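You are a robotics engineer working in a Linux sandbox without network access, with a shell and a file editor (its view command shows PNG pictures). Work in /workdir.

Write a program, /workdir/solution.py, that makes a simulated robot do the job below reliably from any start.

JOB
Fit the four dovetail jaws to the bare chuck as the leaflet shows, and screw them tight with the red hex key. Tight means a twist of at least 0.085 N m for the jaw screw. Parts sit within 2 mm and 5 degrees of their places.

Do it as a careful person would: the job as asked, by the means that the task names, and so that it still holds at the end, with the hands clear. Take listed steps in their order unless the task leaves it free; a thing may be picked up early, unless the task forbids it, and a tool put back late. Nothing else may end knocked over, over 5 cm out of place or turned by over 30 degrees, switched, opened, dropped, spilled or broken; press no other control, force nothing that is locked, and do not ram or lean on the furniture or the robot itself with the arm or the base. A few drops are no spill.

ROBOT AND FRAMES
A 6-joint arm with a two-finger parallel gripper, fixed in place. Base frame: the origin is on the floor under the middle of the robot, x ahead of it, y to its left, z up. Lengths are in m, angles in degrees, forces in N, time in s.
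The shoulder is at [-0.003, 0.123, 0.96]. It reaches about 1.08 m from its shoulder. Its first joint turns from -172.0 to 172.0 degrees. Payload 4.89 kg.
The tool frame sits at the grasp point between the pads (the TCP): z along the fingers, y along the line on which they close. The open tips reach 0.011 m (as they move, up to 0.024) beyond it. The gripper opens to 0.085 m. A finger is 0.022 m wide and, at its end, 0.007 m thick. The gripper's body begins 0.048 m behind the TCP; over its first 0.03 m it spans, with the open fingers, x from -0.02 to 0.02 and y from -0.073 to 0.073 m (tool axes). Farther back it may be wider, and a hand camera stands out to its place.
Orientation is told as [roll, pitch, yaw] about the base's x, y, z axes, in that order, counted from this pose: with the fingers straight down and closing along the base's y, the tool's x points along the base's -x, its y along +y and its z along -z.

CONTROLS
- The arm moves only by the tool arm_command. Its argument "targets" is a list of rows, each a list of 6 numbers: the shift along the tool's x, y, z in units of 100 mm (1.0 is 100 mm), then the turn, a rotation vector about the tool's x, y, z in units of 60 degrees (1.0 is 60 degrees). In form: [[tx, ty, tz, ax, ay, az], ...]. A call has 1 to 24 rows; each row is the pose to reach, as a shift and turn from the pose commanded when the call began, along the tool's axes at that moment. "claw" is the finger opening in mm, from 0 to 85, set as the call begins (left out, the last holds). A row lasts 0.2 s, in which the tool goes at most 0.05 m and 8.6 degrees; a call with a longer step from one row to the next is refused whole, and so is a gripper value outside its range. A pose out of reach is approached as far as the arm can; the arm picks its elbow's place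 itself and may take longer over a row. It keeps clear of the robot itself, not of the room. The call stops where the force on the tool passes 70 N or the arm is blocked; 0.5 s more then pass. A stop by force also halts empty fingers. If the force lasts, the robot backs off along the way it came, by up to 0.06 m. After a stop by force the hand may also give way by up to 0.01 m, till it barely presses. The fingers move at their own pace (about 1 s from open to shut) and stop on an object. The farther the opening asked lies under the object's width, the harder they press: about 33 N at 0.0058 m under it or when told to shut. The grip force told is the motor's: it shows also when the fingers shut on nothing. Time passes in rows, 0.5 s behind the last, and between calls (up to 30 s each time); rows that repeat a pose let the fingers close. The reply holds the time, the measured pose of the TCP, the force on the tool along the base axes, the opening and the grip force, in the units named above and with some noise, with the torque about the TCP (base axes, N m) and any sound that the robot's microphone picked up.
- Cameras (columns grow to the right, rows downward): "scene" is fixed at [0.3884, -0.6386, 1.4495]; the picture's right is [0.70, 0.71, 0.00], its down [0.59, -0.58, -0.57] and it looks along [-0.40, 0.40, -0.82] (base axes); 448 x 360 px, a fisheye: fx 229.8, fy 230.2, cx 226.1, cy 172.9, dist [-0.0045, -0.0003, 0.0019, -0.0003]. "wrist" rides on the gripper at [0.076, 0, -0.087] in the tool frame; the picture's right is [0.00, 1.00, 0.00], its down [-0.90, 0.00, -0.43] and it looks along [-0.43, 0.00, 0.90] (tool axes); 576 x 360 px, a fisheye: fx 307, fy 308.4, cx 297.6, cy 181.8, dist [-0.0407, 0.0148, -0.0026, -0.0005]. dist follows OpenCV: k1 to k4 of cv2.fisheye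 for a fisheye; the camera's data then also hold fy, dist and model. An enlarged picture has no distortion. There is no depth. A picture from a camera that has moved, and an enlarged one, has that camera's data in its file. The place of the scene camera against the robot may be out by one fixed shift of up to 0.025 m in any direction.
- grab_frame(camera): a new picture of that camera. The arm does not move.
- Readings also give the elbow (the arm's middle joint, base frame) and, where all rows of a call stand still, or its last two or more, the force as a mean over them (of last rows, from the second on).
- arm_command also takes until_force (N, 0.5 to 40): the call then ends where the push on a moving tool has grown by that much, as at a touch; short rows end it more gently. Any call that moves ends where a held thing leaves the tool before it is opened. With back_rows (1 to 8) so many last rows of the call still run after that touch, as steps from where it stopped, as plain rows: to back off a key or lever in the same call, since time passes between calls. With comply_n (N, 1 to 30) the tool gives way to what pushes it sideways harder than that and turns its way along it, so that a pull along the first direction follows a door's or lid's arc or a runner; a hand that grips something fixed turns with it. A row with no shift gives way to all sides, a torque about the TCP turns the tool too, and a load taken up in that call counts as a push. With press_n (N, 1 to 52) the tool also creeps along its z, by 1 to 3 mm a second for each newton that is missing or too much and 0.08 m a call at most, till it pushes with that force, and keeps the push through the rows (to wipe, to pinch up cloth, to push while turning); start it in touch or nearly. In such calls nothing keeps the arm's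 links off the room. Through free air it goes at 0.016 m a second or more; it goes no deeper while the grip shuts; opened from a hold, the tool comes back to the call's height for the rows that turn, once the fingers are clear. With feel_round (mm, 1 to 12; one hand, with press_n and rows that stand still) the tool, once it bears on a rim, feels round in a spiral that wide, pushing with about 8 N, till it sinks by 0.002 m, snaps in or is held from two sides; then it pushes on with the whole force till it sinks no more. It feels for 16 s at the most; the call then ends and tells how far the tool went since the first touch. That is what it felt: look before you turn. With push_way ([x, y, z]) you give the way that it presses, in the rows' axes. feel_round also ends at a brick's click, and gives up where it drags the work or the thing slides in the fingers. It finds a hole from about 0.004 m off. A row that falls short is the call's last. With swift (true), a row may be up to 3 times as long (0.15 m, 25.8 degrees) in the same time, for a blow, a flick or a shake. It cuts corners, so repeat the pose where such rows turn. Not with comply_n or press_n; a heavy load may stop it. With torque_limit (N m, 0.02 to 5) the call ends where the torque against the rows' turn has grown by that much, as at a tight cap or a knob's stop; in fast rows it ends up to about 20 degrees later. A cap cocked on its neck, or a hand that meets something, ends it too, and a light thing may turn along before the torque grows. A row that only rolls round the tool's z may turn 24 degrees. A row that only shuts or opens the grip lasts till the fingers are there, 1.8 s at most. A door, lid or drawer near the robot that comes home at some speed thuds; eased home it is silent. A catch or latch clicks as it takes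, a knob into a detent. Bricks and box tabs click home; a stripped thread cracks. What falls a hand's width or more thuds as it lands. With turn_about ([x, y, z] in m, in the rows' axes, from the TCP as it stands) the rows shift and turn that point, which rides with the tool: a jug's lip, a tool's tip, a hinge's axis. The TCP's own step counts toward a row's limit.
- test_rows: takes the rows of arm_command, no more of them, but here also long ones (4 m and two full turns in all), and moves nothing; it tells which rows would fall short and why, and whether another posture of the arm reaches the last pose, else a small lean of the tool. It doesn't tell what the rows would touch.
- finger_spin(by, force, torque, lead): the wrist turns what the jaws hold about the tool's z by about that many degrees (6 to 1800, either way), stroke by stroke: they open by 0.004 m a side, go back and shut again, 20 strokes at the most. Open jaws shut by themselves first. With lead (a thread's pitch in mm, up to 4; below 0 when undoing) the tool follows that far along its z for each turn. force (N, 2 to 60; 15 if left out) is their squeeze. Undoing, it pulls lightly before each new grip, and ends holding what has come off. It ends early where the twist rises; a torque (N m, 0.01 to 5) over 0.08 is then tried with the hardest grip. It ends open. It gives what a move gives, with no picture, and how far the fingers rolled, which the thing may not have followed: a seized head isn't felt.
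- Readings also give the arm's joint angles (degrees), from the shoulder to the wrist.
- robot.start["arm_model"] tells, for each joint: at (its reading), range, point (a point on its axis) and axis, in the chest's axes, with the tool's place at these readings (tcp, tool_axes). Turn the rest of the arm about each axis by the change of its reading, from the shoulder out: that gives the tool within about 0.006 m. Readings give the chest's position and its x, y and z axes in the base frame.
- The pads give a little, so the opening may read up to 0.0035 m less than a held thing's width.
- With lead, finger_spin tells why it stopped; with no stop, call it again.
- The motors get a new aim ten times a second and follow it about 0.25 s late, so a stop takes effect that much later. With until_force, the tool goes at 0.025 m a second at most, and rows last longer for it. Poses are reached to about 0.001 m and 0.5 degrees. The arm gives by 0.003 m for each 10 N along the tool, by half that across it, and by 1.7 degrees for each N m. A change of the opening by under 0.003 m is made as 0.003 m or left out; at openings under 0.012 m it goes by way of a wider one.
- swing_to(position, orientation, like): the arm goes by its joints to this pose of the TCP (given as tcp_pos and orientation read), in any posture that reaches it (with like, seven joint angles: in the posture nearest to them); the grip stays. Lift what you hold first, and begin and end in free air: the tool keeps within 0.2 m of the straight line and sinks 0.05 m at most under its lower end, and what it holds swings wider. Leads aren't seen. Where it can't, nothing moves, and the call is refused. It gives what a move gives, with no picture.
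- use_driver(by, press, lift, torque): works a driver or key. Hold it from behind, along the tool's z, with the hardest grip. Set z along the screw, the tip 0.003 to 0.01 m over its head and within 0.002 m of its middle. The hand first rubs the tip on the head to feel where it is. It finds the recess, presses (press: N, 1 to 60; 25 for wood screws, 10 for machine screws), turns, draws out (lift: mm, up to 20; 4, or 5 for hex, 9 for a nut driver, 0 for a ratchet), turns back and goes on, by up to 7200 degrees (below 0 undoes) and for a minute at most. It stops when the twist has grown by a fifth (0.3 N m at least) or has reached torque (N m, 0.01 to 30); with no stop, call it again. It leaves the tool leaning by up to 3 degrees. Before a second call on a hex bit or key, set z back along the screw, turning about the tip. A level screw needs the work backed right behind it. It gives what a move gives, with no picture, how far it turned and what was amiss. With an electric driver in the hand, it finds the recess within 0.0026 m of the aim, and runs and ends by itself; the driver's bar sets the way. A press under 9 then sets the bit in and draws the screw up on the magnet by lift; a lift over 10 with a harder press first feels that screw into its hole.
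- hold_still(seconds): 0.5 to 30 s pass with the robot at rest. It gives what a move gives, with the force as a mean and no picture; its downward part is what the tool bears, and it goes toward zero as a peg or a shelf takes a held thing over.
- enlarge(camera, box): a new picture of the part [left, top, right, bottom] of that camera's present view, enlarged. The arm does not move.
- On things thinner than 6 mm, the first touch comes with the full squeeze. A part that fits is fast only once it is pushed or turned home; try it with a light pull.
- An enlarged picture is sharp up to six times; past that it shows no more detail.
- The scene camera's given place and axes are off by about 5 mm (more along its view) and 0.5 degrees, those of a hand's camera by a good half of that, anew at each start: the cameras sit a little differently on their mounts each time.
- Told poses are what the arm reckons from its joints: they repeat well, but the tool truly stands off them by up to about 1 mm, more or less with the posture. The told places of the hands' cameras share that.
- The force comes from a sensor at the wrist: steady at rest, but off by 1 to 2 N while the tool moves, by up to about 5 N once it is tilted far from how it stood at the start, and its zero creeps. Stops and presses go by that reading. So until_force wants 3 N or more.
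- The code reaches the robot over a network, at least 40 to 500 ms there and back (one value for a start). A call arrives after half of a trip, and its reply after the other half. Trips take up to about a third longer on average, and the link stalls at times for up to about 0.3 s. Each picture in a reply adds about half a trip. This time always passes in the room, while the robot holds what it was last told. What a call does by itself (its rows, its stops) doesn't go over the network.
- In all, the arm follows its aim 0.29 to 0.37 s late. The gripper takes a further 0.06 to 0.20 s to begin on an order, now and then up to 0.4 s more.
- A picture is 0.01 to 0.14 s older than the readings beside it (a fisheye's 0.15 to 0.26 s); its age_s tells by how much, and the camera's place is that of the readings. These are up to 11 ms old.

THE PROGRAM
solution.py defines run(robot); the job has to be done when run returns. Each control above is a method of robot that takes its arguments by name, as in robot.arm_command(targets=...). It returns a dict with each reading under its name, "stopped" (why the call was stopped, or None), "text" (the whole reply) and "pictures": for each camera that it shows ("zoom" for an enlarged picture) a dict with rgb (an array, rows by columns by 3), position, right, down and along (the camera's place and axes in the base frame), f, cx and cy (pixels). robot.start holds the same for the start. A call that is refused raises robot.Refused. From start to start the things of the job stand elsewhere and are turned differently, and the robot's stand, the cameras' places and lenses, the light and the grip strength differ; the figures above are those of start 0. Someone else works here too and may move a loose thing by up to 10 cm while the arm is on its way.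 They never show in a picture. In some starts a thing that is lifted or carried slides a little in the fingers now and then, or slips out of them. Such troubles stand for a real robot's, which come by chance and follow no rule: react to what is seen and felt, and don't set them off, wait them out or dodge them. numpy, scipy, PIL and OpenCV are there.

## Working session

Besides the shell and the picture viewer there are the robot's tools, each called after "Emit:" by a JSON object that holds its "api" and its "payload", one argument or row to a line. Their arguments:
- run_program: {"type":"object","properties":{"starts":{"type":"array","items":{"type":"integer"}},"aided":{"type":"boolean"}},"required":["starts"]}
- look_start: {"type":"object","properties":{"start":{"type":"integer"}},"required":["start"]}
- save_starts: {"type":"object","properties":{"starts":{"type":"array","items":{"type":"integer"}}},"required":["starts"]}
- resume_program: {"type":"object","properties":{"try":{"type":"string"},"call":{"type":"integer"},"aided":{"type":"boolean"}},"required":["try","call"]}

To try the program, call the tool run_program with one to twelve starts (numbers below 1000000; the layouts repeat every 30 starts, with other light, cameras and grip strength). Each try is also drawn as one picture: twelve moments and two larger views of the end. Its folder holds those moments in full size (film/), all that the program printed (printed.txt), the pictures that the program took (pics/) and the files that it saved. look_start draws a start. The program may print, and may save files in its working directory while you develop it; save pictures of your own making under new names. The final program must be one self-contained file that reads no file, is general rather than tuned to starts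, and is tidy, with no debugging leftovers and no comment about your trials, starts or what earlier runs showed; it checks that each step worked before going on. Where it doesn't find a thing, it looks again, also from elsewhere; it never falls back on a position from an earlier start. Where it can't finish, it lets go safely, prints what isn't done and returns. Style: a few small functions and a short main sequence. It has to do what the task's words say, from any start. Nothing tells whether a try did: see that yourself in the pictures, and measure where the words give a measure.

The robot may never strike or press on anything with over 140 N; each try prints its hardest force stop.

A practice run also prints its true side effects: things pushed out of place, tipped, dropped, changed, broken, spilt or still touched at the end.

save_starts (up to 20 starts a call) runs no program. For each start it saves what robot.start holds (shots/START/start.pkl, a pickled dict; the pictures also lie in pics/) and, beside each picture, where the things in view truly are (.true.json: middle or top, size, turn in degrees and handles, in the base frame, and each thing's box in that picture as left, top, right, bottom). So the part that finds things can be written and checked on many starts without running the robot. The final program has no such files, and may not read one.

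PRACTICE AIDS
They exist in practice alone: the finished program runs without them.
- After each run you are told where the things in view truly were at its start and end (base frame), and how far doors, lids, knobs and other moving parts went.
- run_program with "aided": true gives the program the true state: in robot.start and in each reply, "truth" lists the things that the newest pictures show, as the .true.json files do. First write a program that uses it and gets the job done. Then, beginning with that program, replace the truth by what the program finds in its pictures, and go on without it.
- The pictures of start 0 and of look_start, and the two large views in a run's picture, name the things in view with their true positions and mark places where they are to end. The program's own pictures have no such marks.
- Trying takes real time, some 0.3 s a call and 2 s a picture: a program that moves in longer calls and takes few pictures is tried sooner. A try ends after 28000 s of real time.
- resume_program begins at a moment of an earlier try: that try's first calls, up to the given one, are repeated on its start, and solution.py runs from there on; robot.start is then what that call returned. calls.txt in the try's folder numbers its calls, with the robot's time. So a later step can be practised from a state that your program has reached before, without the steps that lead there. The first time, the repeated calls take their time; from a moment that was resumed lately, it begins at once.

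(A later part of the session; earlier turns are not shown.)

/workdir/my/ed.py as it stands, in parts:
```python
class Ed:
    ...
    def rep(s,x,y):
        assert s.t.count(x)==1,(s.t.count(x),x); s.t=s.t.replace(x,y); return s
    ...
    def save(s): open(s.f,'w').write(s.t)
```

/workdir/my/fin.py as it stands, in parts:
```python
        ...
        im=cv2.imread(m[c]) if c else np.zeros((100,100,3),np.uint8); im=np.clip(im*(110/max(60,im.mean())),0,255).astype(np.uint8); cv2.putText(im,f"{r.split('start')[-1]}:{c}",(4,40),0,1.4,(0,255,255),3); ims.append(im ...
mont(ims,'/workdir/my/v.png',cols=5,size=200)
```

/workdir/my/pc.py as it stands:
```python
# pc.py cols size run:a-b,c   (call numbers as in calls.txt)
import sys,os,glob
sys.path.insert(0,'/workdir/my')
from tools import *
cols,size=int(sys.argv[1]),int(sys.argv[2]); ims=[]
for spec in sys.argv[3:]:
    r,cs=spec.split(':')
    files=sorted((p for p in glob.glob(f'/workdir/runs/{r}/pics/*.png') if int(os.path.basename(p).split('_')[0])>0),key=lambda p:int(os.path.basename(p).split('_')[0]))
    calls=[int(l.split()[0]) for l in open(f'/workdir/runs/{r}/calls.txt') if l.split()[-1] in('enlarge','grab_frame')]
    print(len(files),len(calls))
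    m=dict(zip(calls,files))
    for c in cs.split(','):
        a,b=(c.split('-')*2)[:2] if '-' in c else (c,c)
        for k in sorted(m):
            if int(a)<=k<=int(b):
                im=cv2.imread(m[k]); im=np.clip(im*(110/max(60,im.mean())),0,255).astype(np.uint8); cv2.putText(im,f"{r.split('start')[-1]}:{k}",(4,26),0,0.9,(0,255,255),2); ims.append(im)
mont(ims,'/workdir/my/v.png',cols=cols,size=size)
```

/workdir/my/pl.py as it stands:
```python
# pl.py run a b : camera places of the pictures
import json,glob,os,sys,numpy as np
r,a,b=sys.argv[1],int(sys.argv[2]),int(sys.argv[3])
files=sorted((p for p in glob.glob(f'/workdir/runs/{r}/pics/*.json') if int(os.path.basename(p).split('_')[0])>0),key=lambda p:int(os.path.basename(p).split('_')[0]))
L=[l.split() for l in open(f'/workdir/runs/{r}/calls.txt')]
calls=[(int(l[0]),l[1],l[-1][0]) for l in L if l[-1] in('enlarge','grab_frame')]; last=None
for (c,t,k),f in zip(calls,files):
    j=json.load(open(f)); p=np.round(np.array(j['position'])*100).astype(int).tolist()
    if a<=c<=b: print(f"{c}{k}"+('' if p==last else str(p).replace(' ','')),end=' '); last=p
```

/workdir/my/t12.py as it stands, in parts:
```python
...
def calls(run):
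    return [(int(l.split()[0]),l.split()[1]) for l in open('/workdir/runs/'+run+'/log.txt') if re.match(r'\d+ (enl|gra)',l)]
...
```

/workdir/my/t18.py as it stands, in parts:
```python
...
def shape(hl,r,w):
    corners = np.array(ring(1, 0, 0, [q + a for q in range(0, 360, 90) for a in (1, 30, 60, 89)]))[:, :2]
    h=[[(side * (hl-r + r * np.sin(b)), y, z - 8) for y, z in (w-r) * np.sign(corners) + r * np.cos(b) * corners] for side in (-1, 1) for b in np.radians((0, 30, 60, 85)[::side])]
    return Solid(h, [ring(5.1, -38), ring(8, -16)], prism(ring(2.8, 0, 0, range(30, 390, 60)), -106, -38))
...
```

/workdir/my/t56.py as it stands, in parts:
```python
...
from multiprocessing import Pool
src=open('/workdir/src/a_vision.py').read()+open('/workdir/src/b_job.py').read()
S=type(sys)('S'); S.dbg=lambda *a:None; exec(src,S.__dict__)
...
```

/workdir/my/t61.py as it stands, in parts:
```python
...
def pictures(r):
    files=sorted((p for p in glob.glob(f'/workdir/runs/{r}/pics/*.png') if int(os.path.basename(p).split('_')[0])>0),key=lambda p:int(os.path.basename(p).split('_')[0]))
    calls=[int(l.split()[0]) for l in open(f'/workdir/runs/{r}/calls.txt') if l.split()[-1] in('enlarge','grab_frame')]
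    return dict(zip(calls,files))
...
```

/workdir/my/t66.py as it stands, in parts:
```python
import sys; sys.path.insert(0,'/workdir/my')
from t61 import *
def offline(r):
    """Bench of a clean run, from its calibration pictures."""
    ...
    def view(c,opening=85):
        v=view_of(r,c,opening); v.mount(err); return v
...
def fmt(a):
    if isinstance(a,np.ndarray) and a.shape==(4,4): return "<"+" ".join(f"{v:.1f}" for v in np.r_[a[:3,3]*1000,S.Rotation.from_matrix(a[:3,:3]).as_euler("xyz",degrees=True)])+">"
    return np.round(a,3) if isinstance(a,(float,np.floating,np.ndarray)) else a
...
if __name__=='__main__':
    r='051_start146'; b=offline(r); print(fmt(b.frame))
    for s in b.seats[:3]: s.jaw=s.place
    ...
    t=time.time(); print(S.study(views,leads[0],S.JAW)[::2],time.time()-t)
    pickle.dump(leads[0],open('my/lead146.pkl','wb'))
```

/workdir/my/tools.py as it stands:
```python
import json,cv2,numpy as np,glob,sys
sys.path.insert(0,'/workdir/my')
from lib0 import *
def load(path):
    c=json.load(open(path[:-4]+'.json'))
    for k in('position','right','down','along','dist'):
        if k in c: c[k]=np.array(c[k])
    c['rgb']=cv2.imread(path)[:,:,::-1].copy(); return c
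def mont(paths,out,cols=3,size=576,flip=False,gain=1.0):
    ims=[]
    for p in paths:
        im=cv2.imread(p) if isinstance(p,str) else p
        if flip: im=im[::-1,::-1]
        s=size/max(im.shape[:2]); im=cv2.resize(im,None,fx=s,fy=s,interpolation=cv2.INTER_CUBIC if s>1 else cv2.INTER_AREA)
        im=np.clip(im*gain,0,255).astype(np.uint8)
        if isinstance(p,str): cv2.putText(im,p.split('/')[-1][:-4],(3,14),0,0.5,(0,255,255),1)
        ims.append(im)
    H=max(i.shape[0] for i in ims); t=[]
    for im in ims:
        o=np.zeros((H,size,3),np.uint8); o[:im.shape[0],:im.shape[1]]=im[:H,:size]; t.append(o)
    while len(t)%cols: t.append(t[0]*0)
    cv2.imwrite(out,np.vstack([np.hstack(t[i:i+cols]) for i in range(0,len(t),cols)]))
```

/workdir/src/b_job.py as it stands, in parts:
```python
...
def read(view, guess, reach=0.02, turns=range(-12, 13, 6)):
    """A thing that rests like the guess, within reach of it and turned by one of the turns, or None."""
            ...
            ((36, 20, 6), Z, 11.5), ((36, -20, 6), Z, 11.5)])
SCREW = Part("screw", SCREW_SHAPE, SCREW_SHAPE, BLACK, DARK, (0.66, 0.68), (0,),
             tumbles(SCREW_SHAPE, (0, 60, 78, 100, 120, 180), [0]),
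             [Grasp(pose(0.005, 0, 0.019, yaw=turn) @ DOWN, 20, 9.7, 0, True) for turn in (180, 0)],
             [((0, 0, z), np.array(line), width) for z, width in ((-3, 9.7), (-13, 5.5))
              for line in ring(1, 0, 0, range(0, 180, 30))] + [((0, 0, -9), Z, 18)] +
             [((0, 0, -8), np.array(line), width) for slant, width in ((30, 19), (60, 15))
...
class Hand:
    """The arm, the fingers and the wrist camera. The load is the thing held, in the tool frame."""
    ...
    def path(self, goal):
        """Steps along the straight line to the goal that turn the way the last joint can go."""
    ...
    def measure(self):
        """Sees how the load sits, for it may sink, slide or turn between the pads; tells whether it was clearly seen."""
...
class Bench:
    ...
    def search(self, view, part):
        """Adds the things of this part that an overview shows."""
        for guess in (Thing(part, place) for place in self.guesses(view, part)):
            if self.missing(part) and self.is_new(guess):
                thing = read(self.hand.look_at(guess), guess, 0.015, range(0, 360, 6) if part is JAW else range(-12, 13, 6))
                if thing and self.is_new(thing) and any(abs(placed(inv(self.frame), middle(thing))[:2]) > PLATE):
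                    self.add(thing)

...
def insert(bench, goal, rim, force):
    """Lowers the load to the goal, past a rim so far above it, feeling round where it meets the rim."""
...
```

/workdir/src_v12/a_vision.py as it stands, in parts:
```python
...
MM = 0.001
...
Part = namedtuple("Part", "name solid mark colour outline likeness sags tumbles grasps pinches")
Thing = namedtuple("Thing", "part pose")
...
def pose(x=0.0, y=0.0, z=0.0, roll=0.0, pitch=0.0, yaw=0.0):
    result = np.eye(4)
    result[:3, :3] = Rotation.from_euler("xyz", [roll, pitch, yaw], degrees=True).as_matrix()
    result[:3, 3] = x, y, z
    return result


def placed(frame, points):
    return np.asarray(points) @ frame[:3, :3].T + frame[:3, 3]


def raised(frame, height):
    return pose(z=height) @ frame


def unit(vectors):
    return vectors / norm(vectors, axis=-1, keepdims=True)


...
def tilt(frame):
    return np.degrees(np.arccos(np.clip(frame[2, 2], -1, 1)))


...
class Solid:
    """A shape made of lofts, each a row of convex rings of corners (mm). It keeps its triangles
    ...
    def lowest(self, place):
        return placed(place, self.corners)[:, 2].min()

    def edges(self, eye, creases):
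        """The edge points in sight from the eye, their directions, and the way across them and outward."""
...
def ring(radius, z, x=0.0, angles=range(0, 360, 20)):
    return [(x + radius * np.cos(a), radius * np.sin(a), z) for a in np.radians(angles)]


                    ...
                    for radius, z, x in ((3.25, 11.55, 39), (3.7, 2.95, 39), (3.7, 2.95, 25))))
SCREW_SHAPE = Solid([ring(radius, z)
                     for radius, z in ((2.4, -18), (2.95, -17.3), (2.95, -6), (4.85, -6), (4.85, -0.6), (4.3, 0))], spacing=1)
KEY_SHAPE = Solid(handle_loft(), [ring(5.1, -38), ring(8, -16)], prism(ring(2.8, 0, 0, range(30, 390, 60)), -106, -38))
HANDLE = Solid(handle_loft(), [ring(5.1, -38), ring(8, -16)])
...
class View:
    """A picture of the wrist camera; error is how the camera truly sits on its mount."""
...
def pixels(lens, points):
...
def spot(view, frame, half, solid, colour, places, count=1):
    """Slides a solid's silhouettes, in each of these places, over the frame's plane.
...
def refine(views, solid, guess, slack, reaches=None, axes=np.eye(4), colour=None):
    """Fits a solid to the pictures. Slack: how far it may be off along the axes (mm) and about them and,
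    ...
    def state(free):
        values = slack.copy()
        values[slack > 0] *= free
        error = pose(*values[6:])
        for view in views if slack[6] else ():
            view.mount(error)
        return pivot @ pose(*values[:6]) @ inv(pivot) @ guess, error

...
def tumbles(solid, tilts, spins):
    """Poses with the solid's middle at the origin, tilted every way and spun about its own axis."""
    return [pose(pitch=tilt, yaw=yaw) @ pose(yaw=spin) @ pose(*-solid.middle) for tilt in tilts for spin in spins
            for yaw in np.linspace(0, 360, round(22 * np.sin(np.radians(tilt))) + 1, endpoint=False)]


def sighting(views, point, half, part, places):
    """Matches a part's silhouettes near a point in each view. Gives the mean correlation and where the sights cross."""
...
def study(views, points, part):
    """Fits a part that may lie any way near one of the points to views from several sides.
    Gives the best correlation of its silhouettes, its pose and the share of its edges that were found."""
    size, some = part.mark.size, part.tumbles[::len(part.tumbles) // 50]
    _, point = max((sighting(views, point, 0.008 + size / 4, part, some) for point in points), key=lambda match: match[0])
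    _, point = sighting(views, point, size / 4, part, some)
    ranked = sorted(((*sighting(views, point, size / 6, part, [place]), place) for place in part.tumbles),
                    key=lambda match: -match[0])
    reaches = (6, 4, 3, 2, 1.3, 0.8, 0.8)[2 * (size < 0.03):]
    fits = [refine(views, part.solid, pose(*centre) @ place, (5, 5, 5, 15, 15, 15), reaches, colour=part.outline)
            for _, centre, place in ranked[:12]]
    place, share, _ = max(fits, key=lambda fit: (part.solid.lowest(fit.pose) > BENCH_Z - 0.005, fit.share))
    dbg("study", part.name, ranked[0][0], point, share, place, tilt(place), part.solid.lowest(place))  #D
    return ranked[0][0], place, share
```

```bash
cd /workdir; cat > my/t67.py <<'E'
import sys; sys.path.insert(0,'/workdir/my')
from t66 import *
r='051_start146'; b=offline(r); views=[b.view(c) for c in (259,261,263)]; points=pickle.load(open('my/lead146.pkl','rb')); part=S.JAW
size, some = part.mark.size, part.tumbles[::len(part.tumbles) // 50]
_, point = max((S.sighting(views, point, 0.008 + size / 4, part, some) for point in points), key=lambda match: match[0])
_, point = S.sighting(views, point, size / 4, part, some)
t=time.time()
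ranked = sorted(((*S.sighting(views, point, size / 6, part, [place]), place) for place in part.tumbles),key=lambda match: -match[0])
print(len(ranked),time.time()-t); t=time.time()
fits=[S.refine(views, part.solid, S.pose(*centre) @ place, (5, 5, 5, 15, 15, 15), (6, 4, 3, 2, 1.3, 0.8, 0.8), colour=part.outline) for _, centre, place in ranked[:150]]
print(time.time()-t)
for i in np.argsort([-f.share for f in fits])[:6]: print(i,fmt(ranked[i][0]),fmt(fits[i].share),fmt(fits[i].pose),round(S.tilt(fits[i].pose)),fmt(S.placed(fits[i].pose,part.solid.middle)))
best=max(fits,key=lambda f:f.share).pose
ang=[np.degrees(S.Rotation.from_matrix(best[:3,:3].T@p[:3,:3]).magnitude()) for _,_,p in ranked]
print([(int(i),round(ang[i]),fmt(ranked[i][0])) for i in np.argsort(ang)[:6]])
ims=[]
for v in views:
    im=np.ascontiguousarray(v.lens['rgb'][...,::-1]); pts=part.solid.edges(S.placed(S.inv(best),v.pose[:3,3]),True)[0]
    for u,w in zip(*S.pixels(v.lens,S.placed(S.inv(v.pose)@best,pts))): cv2.circle(im,(int(u),int(w)),1,(0,0,255),-1)
    g=np.clip((v.image@S.GREY+0.9)*220,0,255).astype(np.uint8)
    ims.append(np.vstack([cv2.resize(im,(400,400)),cv2.cvtColor(cv2.resize(g,(400,400)),cv2.COLOR_GRAY2BGR)]))
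cv2.imwrite('my/v.png',np.hstack(ims))
E
python3 my/t67.py
```

```text
limits 0.264 (np.float64(0.12499999999999989), np.float64(0.20400000000000001))
1755 32.11967706680298
29.886855602264404
27 0.511 0.795 <850.2 82.5 725.0 155.9 -89.6 -40.8> 90 [0.856 0.07  0.757]
80 0.491 0.79 <850.3 82.5 725.0 158.2 -89.7 -43.0> 90 [0.856 0.07  0.757]
39 0.506 0.788 <850.2 82.5 725.0 152.6 -89.7 -37.5> 90 [0.856 0.07  0.757]
79 0.492 0.706 <849.2 82.0 725.1 99.4 -88.4 15.9> 90 [0.856 0.07  0.758]
94 0.487 0.441 <852.7 83.7 725.7 -91.5 -79.6 -153.2> 90 [0.853 0.069 0.758]
102 0.485 0.298 <861.1 88.6 732.5 -90.8 -46.8 -153.3> 91 [0.847 0.066 0.756]
[(39, 12, np.float32(0.506)), (80, 12, np.float32(0.491)), (496, 18, np.float32(0.436)), (488, 18, np.float32(0.436)), (416, 21, np.float32(0.442)), (515, 22, np.float32(0.434))]
```

View /workdir/my/v.png

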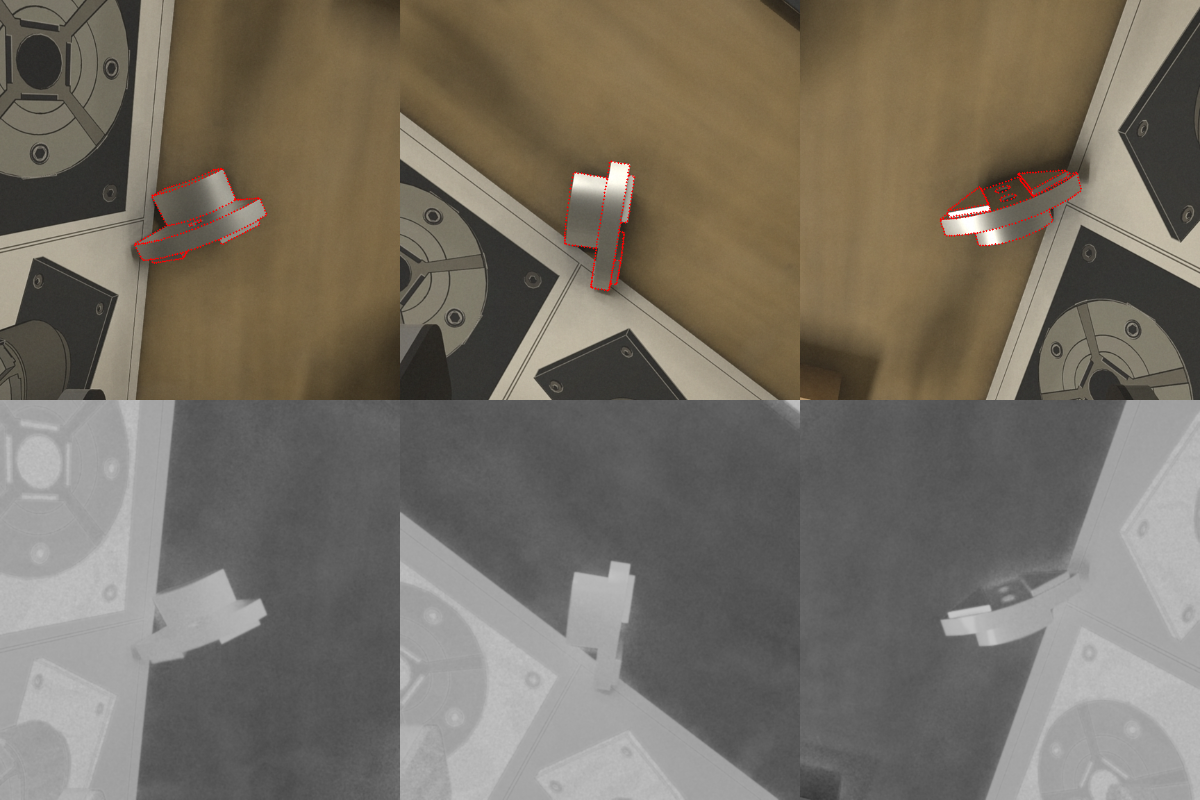

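```bash
cd /workdir; python3 - <<'E'
L=[l.split() for l in open('runs/051_start149/calls.txt')]
print([int(l[0]) for l in L if l[-1]=='grab_frame'])
E
grep -h '## .* study jaw' runs/*/log.txt | awk '{printf "%s/%s ", $6, $10}' | cut -c1-1500
```

```text
[1, 3, 18, 23, 32, 148, 207, 215, 236, 244, 249, 253, 257, 508, 516, 523, 530, 537, 702, 710, 717, 724, 731]
0.584/0.270 0.560/0.180 0.569/0.320 0.579/0.240 0.495/0.160 0.264/0.150 0.526/0.240 0.355/0.060 0.369/0.070 0.447/0.140 0.547/0.110 0.571/0.330 0.580/0.260 0.494/0.240 0.591/0.160 0.581/0.250 0.547/0.190 0.570/0.290 0.576/0.280 0.496/0.140 0.302/0.060 0.355/0.060 0.581/0.340 0.542/0.160 0.572/0.320 0.595/0.230 0.495/0.200 0.241/0.140 0.344/0.050 0.357/0.040 0.576/0.200 0.571/0.290 0.550/0.240 0.547/0.190 0.498/0.270 0.370/0.130 0.352/0.070 0.589/0.130 0.566/0.110 0.547/0.110 0.510/0.100 0.517/0.110 0.595/0.260 0.412/0.200 0.320/0.180 0.560/0.130 0.564/0.110 0.546/0.170 0.510/0.120 0.492/0.220 0.348/0.140 0.413/0.290 0.325/0.150 0.589/0.150 0.564/0.110 0.546/0.150 0.514/0.100 0.492/0.140 0.412/0.230 0.334/0.130 0.315/0.130 0.588/0.130 0.567/0.100 0.547/0.170 0.512/0.100 0.492/0.180 0.597/0.120 0.413/0.230 0.330/0.190 0.562/0.220 0.588/0.130 0.560/0.120 0.547/0.140 0.513/0.130 0.490/0.180 0.413/0.160 0.357/0.180 0.334/0.180 0.588/0.140 0.564/0.100 0.550/0.180 0.515/0.120 0.490/0.140 0.414/0.280 0.345/0.100 0.327/0.160 0.587/0.140 0.564/0.100 0.547/0.150 0.511/0.130 0.489/0.150 0.414/0.220 0.330/0.170 0.354/0.140 0.590/0.140 0.562/0.190 0.549/0.150 0.514/0.130 0.492/0.160 0.413/0.200 0.332/0.170 0.341/0.120 0.587/0.140 0.565/0.100 0.548/0.150 0.506/0.120 0.489/0.150 0.412/0.190 0.333/0.140 0.353/0.130 0.598/0.310 0.563/0.100 0.549/0.160 0.512/0.100 0.489/0.140 0.413/0.240 0.327/0.160 0.589/0.140 0.561/0.110 0.554/0.130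 0.512/0.130 0.494/0.170 0.414/0.240 0.598/0.100 0.337/0.170 
```

```bash
cd /workdir; python3 my/pl.py 051_start149 500 600; python3 my/pc.py 6 256 051_start149:512,527,534,541-580
```

```text
503e[65,8,100] 505e[56,8,100] 508g[60,11,119] 509e 510e 511e 512e 513e 514e 516g[42,11,119] 517e 518e 519e 520e 521e 523g[50,22,119] 524e 525e 526e 527e 528e 530g[60,-4,119] 531e 532e 533e 534e 535e 537g[40,-2,119] 538e 539e 540e 541e 542e 544e[73,-3,101] 546e[67,-7,101] 548e[60,-3,101] 550e[55,-15,101] 552e[50,-3,101] 554e[57,0,101] 557e[63,-17,101] 559e[59,-5,101] 561e[66,-2,101] 563e[64,0,101] 565e[69,12,101] 567e[76,8,101] 570e[64,-3,101] 572e[57,1,101] 574e[57,8,101] 576e[59,5,101] 578e[58,13,101] 580e[71,15,101] 583e[77,8,101] 586e[62,14,101] 588e[68,19,101] 590e[53,-11,101] 592e[54,-4,101] 594e[67,-5,101] 597e[78,-3,101] 599e[71,-7,101] 374 374
```

View /workdir/my/v.png

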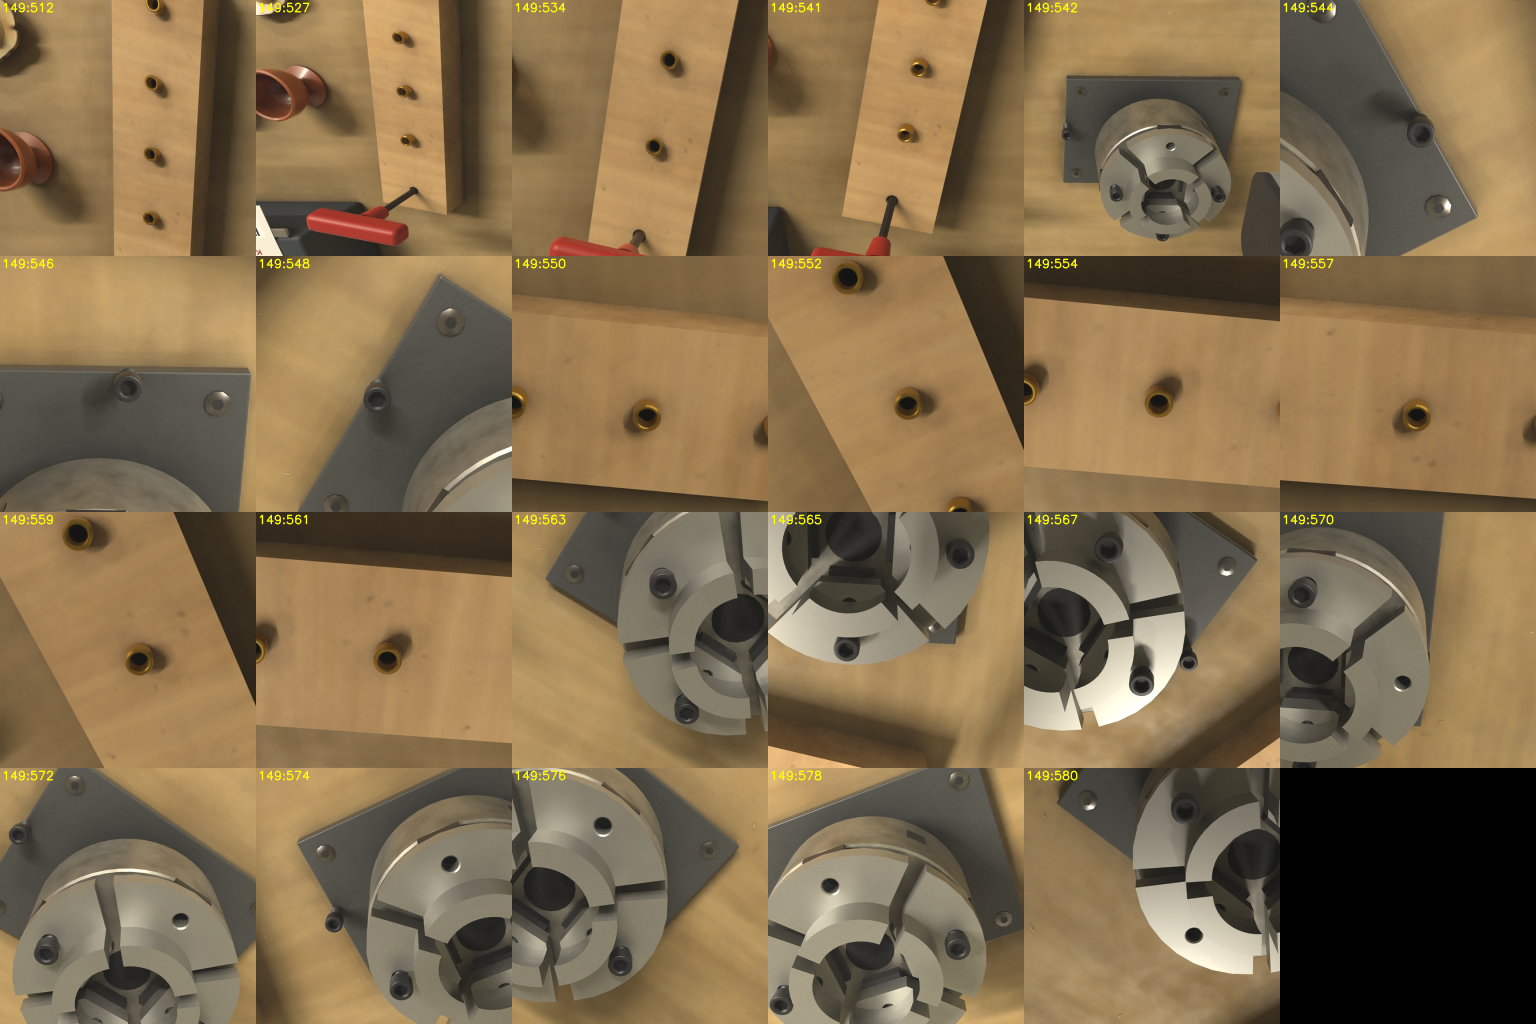

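```bash
cd /workdir; cat > my/t68.py <<'E'
import sys; sys.path.insert(0,'/workdir/my')
from t66 import *
import itertools
r='051_start149'; b=offline(r); print(fmt(b.frame))
for s in b.seats: s.jaw=s.place
for s in b.seats[:3]: s.screwed=True
for cs,vs in (((508,514,516,521,523,528,530,535,537,542),(544,546,548)),):
    over=[b.view(c) for c in cs]
    leads=list(itertools.islice(b.leads(over,S.SCREW,b.frame@S.pose(-0.04,0,0.008),0.28,(S.placed(b.frame,(0,0,0.06)),0.05)),3))
    print([fmt(l[0]) for l in leads])
    views=[b.view(c) for c in vs]
    t=time.time(); lk,best,sh=S.study(views,leads[0],S.SCREW); print(time.time()-t)
    true=S.refine(views,S.SCREW_SHAPE,S.pose(0.671,0.001,0.766),(5,5,5,15,15,15),(3,2,1.3,0.8,0.8),colour=S.DARK); print(fmt(true.pose),true.share)
    t2=S.refine(views,S.SCREW_SHAPE,S.pose(0.671,0.001,0.766),(5,5,5,15,15,15),(3,2,1.3,0.8,0.8)); print(fmt(t2.pose),t2.share)
    print([S.spot(v,S.pose(0.671,0.001,0.757),0.004,S.SCREW_SHAPE,S.BLACK,[S.pose(z=0.009)])[0][0] for v in views])
pickle.dump(leads[0],open('my/lead149.pkl','wb'))
ims=[]
for v in views:
    im=np.ascontiguousarray(v.lens['rgb'][...,::-1]); g=np.clip((v.image@S.BLACK+3.6)*120,0,255).astype(np.uint8)
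    for p,col in ((best,(0,0,255)),(true.pose,(0,255,0))):
        pts=S.SCREW_SHAPE.edges(S.placed(S.inv(p),v.pose[:3,3]),False)[0]
        for u,w in zip(*S.pixels(v.lens,S.placed(S.inv(v.pose)@p,pts))): im[int(w),int(u)]=col
    u,w=map(int,S.pixels(v.lens,S.placed(S.inv(v.pose),(0.671,0.001,0.757)))); c=np.s_[w-75:w+75,u-75:u+75]
    ims.append(np.vstack([cv2.resize(np.clip(im[c]*1.6,0,255).astype(np.uint8),(330,330)),cv2.cvtColor(cv2.resize(g[c],(330,330)),cv2.COLOR_GRAY2BGR)]))
cv2.imwrite('my/v.png',np.hstack(ims))
E
python3 my/t68.py
```

```text
limits 0.264 (np.float64(0.0), np.float64(0.232))
<678.8 75.8 740.0 0.0 0.0 -0.1>
[array([ 0.674, -0.002,  0.748]), array([ 0.553, -0.083,  0.748]), array([ 0.703, -0.112,  0.748])]
study screw 0.526 [0.675 0.005 0.763] 0.469 <668.1 1.1 761.7 9.7 69.4 -135.5> 69.735 0.753
7.7160022258758545
<670.8 2.7 763.2 3.8 1.8 3.2> 0.6343283582089553
<670.4 1.6 763.1 12.0 -1.7 0.7> 0.5885714285714285
[np.float32(0.56513983), np.float32(0.47243586), np.float32(0.50758016)]
```

View /workdir/my/v.png

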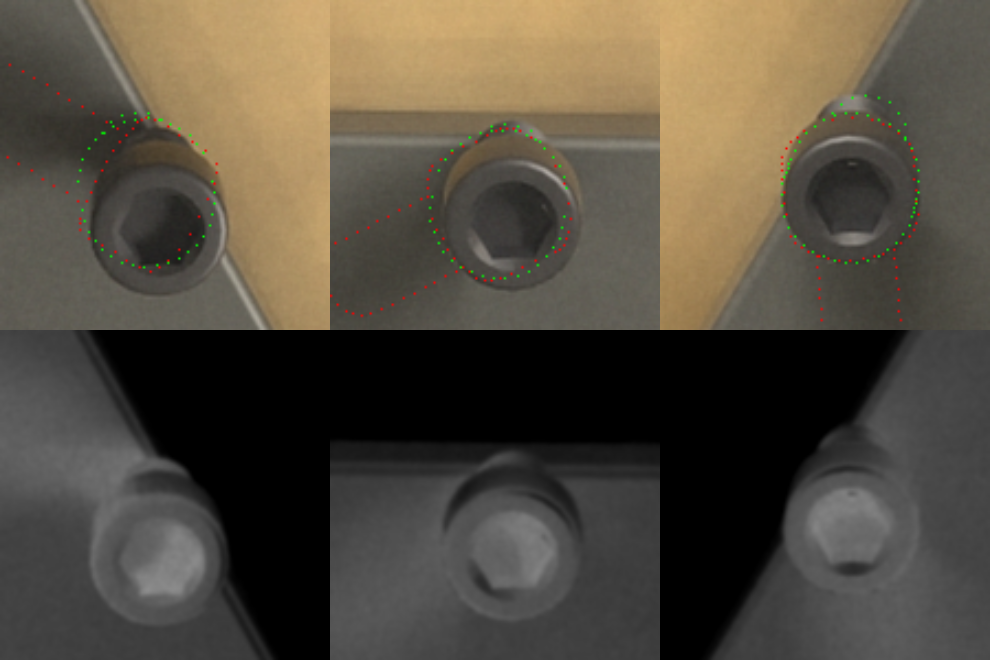

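```bash
cd /workdir; python3 - <<'E'
import sys; sys.path.insert(0,'/workdir/my')
from ed import Ed
e=Ed('a_vision.py')
e.rep('''    reaches = (6, 4, 3, 2, 1.3, 0.8, 0.8)[2 * (size < 0.03):]
    fits = [refine(views, part.solid, pose(*centre) @ place, (5, 5, 5, 15, 15, 15), reaches, colour=part.outline)
            for _, centre, place in ranked[:12]]
''','''    reaches, fits = (6, 4, 3, 2, 1.3, 0.8, 0.8)[2 * (size < 0.03):], []
    for _, centre, place in ranked[:120]:
        if len(fits) < 12 or all(fit.share < 0.7 for fit in fits):
            fits.append(refine(views, part.solid, pose(*centre) @ place, (5, 5, 5, 15, 15, 15), reaches, colour=part.outline))
''')
e.save()
E
cat > my/t69.py <<'E'
import sys; sys.path.insert(0,'/workdir/my')
from t66 import *
S.dbg=lambda *a:None
def lead_of(b,cs):
    views=[b.view(c) for c in cs]
    eyes=np.array([v.pose[:3,3] for v in views])
    sights=S.unit(np.array([v.pose[:3,:3]@[(v.image.shape[1]/2-v.lens['cx'])/v.lens['f'],(v.image.shape[0]/2-v.lens['cy'])/v.lens['f'],1] for v in views]))
    A=np.eye(3)-sights[:,:,None]*sights[:,None]; p=np.linalg.solve(A.sum(0),np.einsum("nij,nj->i",A,eyes))
    return views,p
B={}
def job(a):
    r,cs,name=a
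    b=B.get(r) or B.setdefault(r,offline(r)); views,p=lead_of(b,cs); part=getattr(S,name)
    p[2]=0.763 if p[2]<0.8 else 0.846
    t=time.time(); lk,pl,sh=S.study(views,[p+[0,0,d] for d in(-0.015,0,0.015)],part)
    return f"{cs[0]} {np.round(S.placed(S.inv(b.frame),S.placed(pl,part.solid.middle))*1000).astype(int).tolist()} lk{lk:.2f} sh{sh:.2f} h{(part.solid.lowest(pl)-S.BENCH_Z)*1000:.0f} t{S.tilt(pl):.0f} {time.time()-t:.0f}s"
if __name__=='__main__':
    J=[]
    for r,a,z,name in (('051_start149',544,701,'SCREW'),('051_start146',259,303,'JAW')):
        P=[c for c in sorted(pictures(r)) if a<=c<=z]; J+=[(r,P[i:i+3],name) for i in range(0,len(P)-2,3)]
    with Pool() as p: print('\n'.join(p.map(job,J,1)))
E
python3 my/t69.py
```

```text
544 [-4, -70, 20] lk0.53 sh0.51 h14 t70 12s
550 [-122, -149, 35] lk0.47 sh0.61 h25 t145 12s
557 [-32, -170, 34] lk0.46 sh0.66 h24 t147 12s
563 [12, -31, 109] lk0.43 sh0.33 h100 t27 12s
570 [-27, -26, 87] lk0.63 sh0.37 h83 t79 12s
576 [-27, 27, 84] lk0.66 sh0.49 h79 t92 13s
583 [15, 32, 116] lk0.53 sh0.34 h106 t12 12s
590 [-77, -160, 36] lk0.47 sh0.68 h26 t150 12s
597 [47, -70, 4] lk0.50 sh0.38 h-3 t110 12s
603 [-51, -9, 23] lk0.50 sh0.31 h14 t179 13s
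609 [-52, 7, 23] lk0.51 sh0.31 h14 t173 12s
616 [46, -71, 13] lk0.48 sh0.34 h5 t117 12s
622 [-167, -139, 35] lk0.45 sh0.66 h25 t151 12s
628 [-151, -248, 5] lk0.54 sh0.45 h-3 t113 12s
635 [-166, -138, 28] lk0.46 sh0.61 h19 t6 12s
641 [-77, -159, 36] lk0.49 sh0.60 h26 t152 12s
648 [-122, -149, 35] lk0.47 sh0.64 h25 t149 13s
655 [50, 66, 9] lk0.53 sh0.37 h4 t89 13s
663 [238, 182, 26] lk0.51 sh0.25 h16 t138 12s
669 [-1, 52, 28] lk0.49 sh0.31 h22 t96 12s
676 [-51, -10, 12] lk0.50 sh0.26 h6 t65 13s
682 [-51, 66, 8] lk0.48 sh0.38 h0 t110 12s
689 [-51, -66, 8] lk0.49 sh0.43 h2 t103 12s
695 [-69, -257, 6] lk0.46 sh0.37 h-3 t174 12s
259 [177, -54, 18] lk0.56 sh0.79 h0 t91 39s
265 [-45, 46, 26] lk0.57 sh0.26 h7 t85 57s
272 [-38, -54, 24] lk0.56 sh0.24 h6 t19 59s
279 [34, -56, 16] lk0.56 sh0.28 h-3 t11 59s
285 [41, 54, 15] lk0.54 sh0.31 h-3 t17 58s
292 [-36, 53, 14] lk0.60 sh0.27 h-4 t10 60s
299 [200, -171, 21] lk0.47 sh0.25 h2 t13 58s
```

```bash
cd /workdir; cat > my/t70.py <<'E'
import sys; sys.path.insert(0,'/workdir/my')
from t69 import *
body=[S.ring(radius, z) for radius, z in ((2.4, -18), (2.95, -17.3), (2.95, -6), (4.85, -6), (4.85, -0.6), (4.3, 0))]
SOCK=S.Solid(body,[S.ring(2.7,0.05)],spacing=1)
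if __name__=='__main__':
  r='051_start149'; b=offline(r)
  for cs in ((544,546,548),[c for c in sorted(pictures(r)) if c>736][:3]):
    views,p=lead_of(b,cs); p[2]=0.763; part=S.SCREW
    size, some = part.mark.size, part.tumbles[::len(part.tumbles) // 50]
    _, point = max((S.sighting(views, q, 0.008 + size / 4, part, some) for q in [p+[0,0,d] for d in(-0.015,0,0.015)]), key=lambda match: match[0])
    _, point = S.sighting(views, point, size / 4, part, some); print(cs,fmt(point))
    sc,c=S.sighting(views, point, size / 6, part, [part.tumbles[0]]); print('upright seed',sc,fmt(c))
    for solid,name in ((S.SCREW_SHAPE,'plain'),(SOCK,'socket')):
      for col,cn in ((S.DARK,'dark'),(S.BLACK*0.6,'black'),(None,'any')):
        out=[]
        for seed in (S.pose(0.6698,0.0018,0.766),S.pose(*c)@part.tumbles[0]):
            f=S.refine(views,solid,seed,(5,5,5,15,15,15),(3,2,1.3,0.8,0.8),colour=col); out.append(f"{fmt(f.pose)} {f.share:.2f}")
        print(name,cn,*out)
E
python3 my/t70.py; ls -la my/*.pkl; head -30 my/t58.py
```

```text
(544, 546, 548) [0.675 0.005 0.763]
upright seed 0.483477 [0.672 0.003 0.762]
plain dark <670.9 2.7 763.1 3.8 2.6 2.6> 0.61 <671.8 1.7 769.4 5.5 -1.5 0.3> 0.49
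plain black <669.5 2.5 759.7 5.9 3.3 -1.0> 0.41 <672.2 2.0 769.3 3.6 -1.5 -1.5> 0.33
plain any <670.7 2.1 763.4 4.9 5.7 0.6> 0.59 <671.6 1.9 769.6 4.5 -0.4 -0.3> 0.46
socket dark <669.7 2.3 765.8 3.2 -3.9 9.1> 0.76 <670.8 1.8 769.2 5.7 -5.9 0.7> 0.43
socket black <669.7 2.4 765.4 1.9 0.4 10.8> 0.65 <671.0 1.8 770.1 3.6 -5.1 -0.7> 0.38
socket any <669.8 2.3 765.6 1.7 -0.4 -0.0> 0.70 <671.3 2.0 769.0 4.7 -1.3 -0.5> 0.51
[738, 740, 742] [0.675 0.005 0.763]
upright seed 0.48797193 [0.672 0.003 0.762]
plain dark <670.9 2.6 762.6 7.0 1.4 -1.2> 0.57 <672.0 2.0 768.1 7.4 -1.9 -0.5> 0.48
plain black <669.7 2.4 759.6 6.7 0.2 1.3> 0.38 <672.2 2.3 768.1 4.5 -2.8 -0.3> 0.38
plain any <670.5 1.8 762.6 11.8 -1.0 0.5> 0.58 <671.3 2.0 769.5 4.6 -2.0 -0.3> 0.50
socket dark <669.8 2.6 765.2 2.9 -4.3 7.7> 0.70 <671.2 2.0 769.1 4.3 -6.0 1.4> 0.45
socket black <670.2 2.3 760.3 6.6 1.2 1.8> 0.35 <671.1 2.0 770.3 3.4 -5.1 0.3> 0.44
socket any <670.5 2.5 763.0 6.2 1.0 0.9> 0.58 <671.1 2.1 769.1 1.6 2.0 0.8> 0.50
-rw-r--r-- 1 agent agent   3362 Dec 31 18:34 my/cal.pkl
-rw-r--r-- 1 agent agent   6435 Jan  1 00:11 my/fallen.pkl
-rw-r--r-- 1 agent agent    222 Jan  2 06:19 my/lead146.pkl
-rw-r--r-- 1 agent agent    222 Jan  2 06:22 my/lead149.pkl
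-rw-r--r-- 1 agent agent    440 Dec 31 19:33 my/poses.pkl
-rw-r--r-- 1 agent agent   1504 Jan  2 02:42 my/state121.pkl
-rw-r--r-- 1 agent agent 309272 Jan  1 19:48 my/t58.pkl
import sys; sys.path.insert(0,'/workdir/my')
import t56
from t56 import *
src2=src.replace("(3.5, 6))","(2.5, 3.5, 6))"); S2=type(sys)('S2'); S2.dbg=lambda *a:None; exec(src2,S2.__dict__)
def best(M,b,place):
    t=M.Thing(M.SCREW,place); r=[(b.awkwardness(pl@g.pose,g.opening,t)+g.cost,g.width) for pl,g in M.grasps(t)]
    return min(r)
b=bench_of('runs/038_start86'); rng=np.random.default_rng(0)
print(best(S,b,S.pose(0.6666,0.086,0.8322,-7.4,72.7,175.1)),best(S2,b,S.pose(0.6666,0.086,0.8322,-7.4,72.7,175.1)))
for i in range(12):
    a=rng.uniform(0,360); r=rng.uniform(0.037,0.044); d=rng.normal(90,30)+180*rng.integers(2)
    p=b.frame@S.pose(yaw=a)@S.pose(r,0,0.09,yaw=d)@S.pose(pitch=78)@S.pose(z=0.009)
    p=S.raised(p,0.8265-S.SCREW_SHAPE.lowest(p))
    print(round(a),round(r*1000),round(d),best(S,b,p),best(S2,b,p))
```

```bash
cd /workdir; cp -r src_v12 /tmp/old; python3 - <<'E'
import sys; sys.path.insert(0,'/workdir/my')
from ed import Ed
e=Ed('a_vision.py')
e.rep('''SCREW_SHAPE = Solid([ring(radius, z)
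                     for radius, z in ((2.4, -18), (2.95, -17.3), (2.95, -6), (4.85, -6), (4.85, -0.6), (4.3, 0))], spacing=1)
''','''SCREW_LOFT = [ring(radius, z) for radius, z in ((2.4, -18), (2.95, -17.3), (2.95, -6), (4.85, -6), (4.85, -0.6), (4.3, 0))]
SCREW_SHAPE, SCREW_WITH_SOCKET = Solid(SCREW_LOFT, spacing=1), Solid(SCREW_LOFT, [ring(2.7, 0.05)], spacing=1)
''')
e.rep('''    for _, centre, place in ranked[:120]:
        if len(fits) < 12 or all(fit.share < 0.7 for fit in fits):
            fits.append(refine(views, part.solid, pose(*centre) @ place, (5, 5, 5, 15, 15, 15), reaches, colour=part.outline))
''','''    for (_, centre, place), depth in itertools.product(ranked[:120], (0, 4 * MM)[:1 + (size < 0.03)]):
        if len(fits) < 24 or all(fit.share < 0.7 for fit in fits):
            guess = raised(pose(*centre) @ place, -depth)
            fits.append(refine(views, part.solid, guess, (5, 5, 5, 15, 15, 15), reaches, colour=part.outline))
''')
e.save()
e=Ed('b_job.py')
e.rep('SCREW = Part("screw", SCREW_SHAPE, SCREW_SHAPE,','SCREW = Part("screw", SCREW_WITH_SOCKET, SCREW_SHAPE,')
e.save()
E
cat > my/t71.py <<'E'
import sys; sys.path.insert(0,'/workdir/my')
from t69 import *
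src0=open('/tmp/old/a_vision.py').read()+open('/tmp/old/b_job.py').read(); O=type(sys)('O'); O.dbg=lambda *a:None; exec(src0,O.__dict__)
def mount_of(r):
    n=r.split('start')[-1]
    st=pickle.load(open(f"shots/{n}/start.pkl",'rb')); return S.inv(S.pose(*st['tcp_pos'],*st['orientation'])@S.DOWN)@cam(st['pictures']['wrist'])
def logged(r):
    """pictures of a debug run: call -> (file, tool pose, opening)"""
    files=sorted((p for p in glob.glob(f'runs/{r}/pics/*.png') if int(os.path.basename(p).split('_')[0])>0),key=lambda p:int(os.path.basename(p).split('_')[0]))
    L=open(f'runs/{r}/log.txt').read().split('\n'); out=[]; tool=None; w=85; events=[]
    for l in L:
        if l.startswith('##'): events.append((len(out),l)); continue
        m=re.search(r' p(\[[^]]*\]) o(\[[^]]*\]).* w([\d.]+)',l)
        if m: tool=S.pose(*eval(m[1]),*eval(m[2]))@S.DOWN; w=float(m[3])*1000
        elif re.match(r'\d+ (enl|gra)',l): out.append((tool,w))
    if len(out)!=len(files): return None
    return [(f,*o) for f,o in zip(files,out)],events
def mkview(M,item,err):
    f,tool,w=item; p=json.load(open(f[:-3]+'json')); p['rgb']=cv2.imread(f)[...,::-1]; return M.View(p,tool,w,err)
def collect():
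    st,me=[],[]
    for f in sorted(glob.glob('runs/0[2-4]*/state.pkl')):
        r=f.split('/')[1]; g=logged(r)
        if not g: continue
        pics,ev=g; err=list(pickle.load(open(f,'rb')).values())[0]['error']
        for k,l in ev:
            m=re.search(r'study screw ([\d.]+) \(([^)]*)\) ([\d.]+) <([^>]*)>',l)
            if m: st.append((r,k,float(m[1]),float(m[3]),np.array(m[2].split(),float),pics[k-3:k],err))
            if 'measure screw' in l: me.append((r,k,pics[k-1],err))
    return st,me
def sjob(a):
    r,k,lk0,sh0,p,items,err=a; res=[]
    for M in (O,S):
        lk,pl,sh=M.study([mkview(M,i,err) for i in items],[p],M.SCREW); res.append((lk,pl,sh))
    return f"{r[1:3]}/{r.split('start')[1]}:{k} lk{lk:.2f} sh{res[0][2]:.2f}>{sh:.2f} h{(S.SCREW_SHAPE.lowest(pl)-S.BENCH_Z)*1000:.0f} t{S.tilt(res[0][1]):.0f}>{S.tilt(pl):.0f} d{S.norm(pl[:3,3]-res[0][1][:3,3])*1000:.1f}"
def mjob(a):
    r,k,item,err=a; res=[]
    for M in (O,S):
        v=mkview(M,item,err); h=M.Hand.__new__(M.Hand); h.pose=v.tool; best=None
        for g in M.SCREW.grasps:
            h.grasp=g; h.load=M.Thing(M.SCREW,M.inv(g.pose)); h.look_at=lambda t:v; sh=[]
            M.dbg=lambda *a:sh.append(a[2][1]); h.measure(); M.dbg=lambda *a:None
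            if best is None or sh[0]>best[0]: best=(sh[0],M.placed(h.load.pose,(0,0,-0.018))*1000)
        res.append(best)
    return res[0][0],res[1][0],*(res[1][1]-res[0][1])
if __name__=='__main__':
    st,me=collect(); print(len(st),len(me)); rng=np.random.default_rng(0); t=time.time()
    seen=[]; uniq=[]
    for s in st:
        if not any(s[0]==u[0] and S.norm((s[4]-u[4])[:2])<0.01 for u in uniq): uniq.append(s)
    hi=[s for s in uniq if s[2]>0.55]; lo=[s for s in uniq if s[2]<=0.55]; print(len(hi),len(lo))
    pick=lambda L,n:[L[i] for i in sorted(rng.permutation(len(L))[:n])]
    with Pool() as p:
        R=np.array(p.map(mjob,pick(me,50))); ok=R[:,0]>0.6; print(ok.sum(),(R[:,1]>0.6).sum(),np.round(np.percentile(R[ok],[0,10,50,90,100],axis=0),2),time.time()-t,flush=True)
        print('; '.join(p.map(sjob,pick(hi,26),1)),flush=True); print('; '.join(p.map(sjob,pick(lo,10),1)),time.time()-t)
        print(*p.map(job,[('051_start149',c,'SCREW') for c in ((544,546,548),(738,740,742),(550,552,554),(590,592,594))],1),sep='\n')
E
python3 my/t71.py
```

```text
629 331
79 212
40 32 [[ 6.100e-01  5.200e-01 -1.054e+01 -2.100e-01 -2.250e+00]
 [ 6.400e-01  5.800e-01 -5.000e-02 -3.000e-02 -2.300e-01]
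 [ 8.200e-01  7.600e-01 -0.000e+00 -1.000e-02  1.000e-01]
 [ 9.200e-01  8.200e-01  2.000e-01  5.000e-02  2.200e-01]
 [ 9.800e-01  8.800e-01  4.100e+00  2.400e-01  2.630e+00]] 8.496076345443726
35/80:142 lk0.86 sh0.89>0.82 h-2 t73>73 d0.0; 35/80:188 lk0.63 sh0.43>0.44 h7 t128>128 d0.1; 35/80:203 lk0.69 sh0.55>0.55 h32 t179>179 d0.0; 35/80:212 lk0.57 sh0.41>0.46 h4 t111>140 d2.9; 35/81:121 lk0.85 sh0.88>0.83 h-1 t75>75 d0.0; 35/81:349 lk0.81 sh0.88>0.83 h-2 t73>74 d0.2; 35/83:103 lk0.88 sh0.86>0.83 h32 t71>68 d0.6; 35/83:173 lk0.88 sh0.88>0.88 h-1 t77>76 d0.1; 35/85:111 lk0.88 sh0.83>0.87 h-1 t0>3 d0.9; 35/85:159 lk0.85 sh0.73>0.73 h-2 t80>71 d2.6; 35/85:278 lk0.56 sh0.34>0.37 h-1 t77>127 d13.9; 35/85:351 lk0.86 sh0.88>0.82 h-2 t74>74 d0.1; 35/85:399 lk0.56 sh0.50>0.49 h-0 t80>110 d4.7; 35/88:106 lk0.56 sh0.46>0.48 h-2 t89>100 d3.6; 38/83:93 lk0.85 sh0.83>0.82 h-1 t74>75 d0.2; 38/83:187 lk0.74 sh0.66>0.66 h-0 t179>179 d0.0; 38/86:81 lk0.61 sh0.30>0.36 h35 t177>176 d2.8; 38/86:87 lk0.53 sh0.40>0.41 h-4 t116>106 d1.1; 38/86:246 lk0.79 sh0.61>0.61 h0 t178>178 d0.0; 38/89:86 lk0.76 sh0.72>0.78 h1 t73>77 d0.3; 38/89:110 lk0.86 sh0.78>0.78 h1 t79>78 d0.3; 38/89:157 lk0.67 sh0.76>0.81 h-0 t1>3 d1.0; 38/89:175 lk0.56 sh0.51>0.51 h-1 t130>172 d3.3; 38/89:196 lk0.36 sh0.31>0.33 h5 t125>123 d18.8; 38/91:124 lk0.57 sh0.24>0.26 h9 t96>102 d2.2; 38/93:240 lk0.56 sh0.43>0.55 h-1 t57>170 d10.7
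35/80:206 lk0.54 sh0.30>0.30 h23 t84>111 d21.8; 35/85:594 lk0.18 sh0.04>0.01 h-3 t80>80 d17.5; 35/87:245 lk0.42 sh0.20>0.20 h20 t114>114 d0.0; 35/87:287 lk0.46 sh0.34>0.34 h-2 t63>122 d6.7; 35/88:190 lk0.56 sh0.48>0.52 h-4 t92>105 d22.4; 38/83:193 lk0.42 sh0.68>0.69 h25 t148>145 d0.7; 38/83:223 lk0.49 sh0.34>0.39 h4 t121>177 d10.1; 38/83:229 lk0.43 sh0.27>0.27 h44 t50>113 d17.8; 38/91:136 lk0.43 sh0.20>0.20 h43 t120>117 d1.6; 38/93:323 lk0.28 sh0.15>0.17 h80 t80>95 d18.4 332.36384439468384
544 [-7, -72, 17] lk0.53 sh0.62 h7 t12 19s
738 [-7, -72, 16] lk0.52 sh0.68 h6 t11 19s
550 [-122, -149, 34] lk0.47 sh0.67 h24 t149 20s
590 [-77, -160, 36] lk0.47 sh0.69 h26 t151 19s
```

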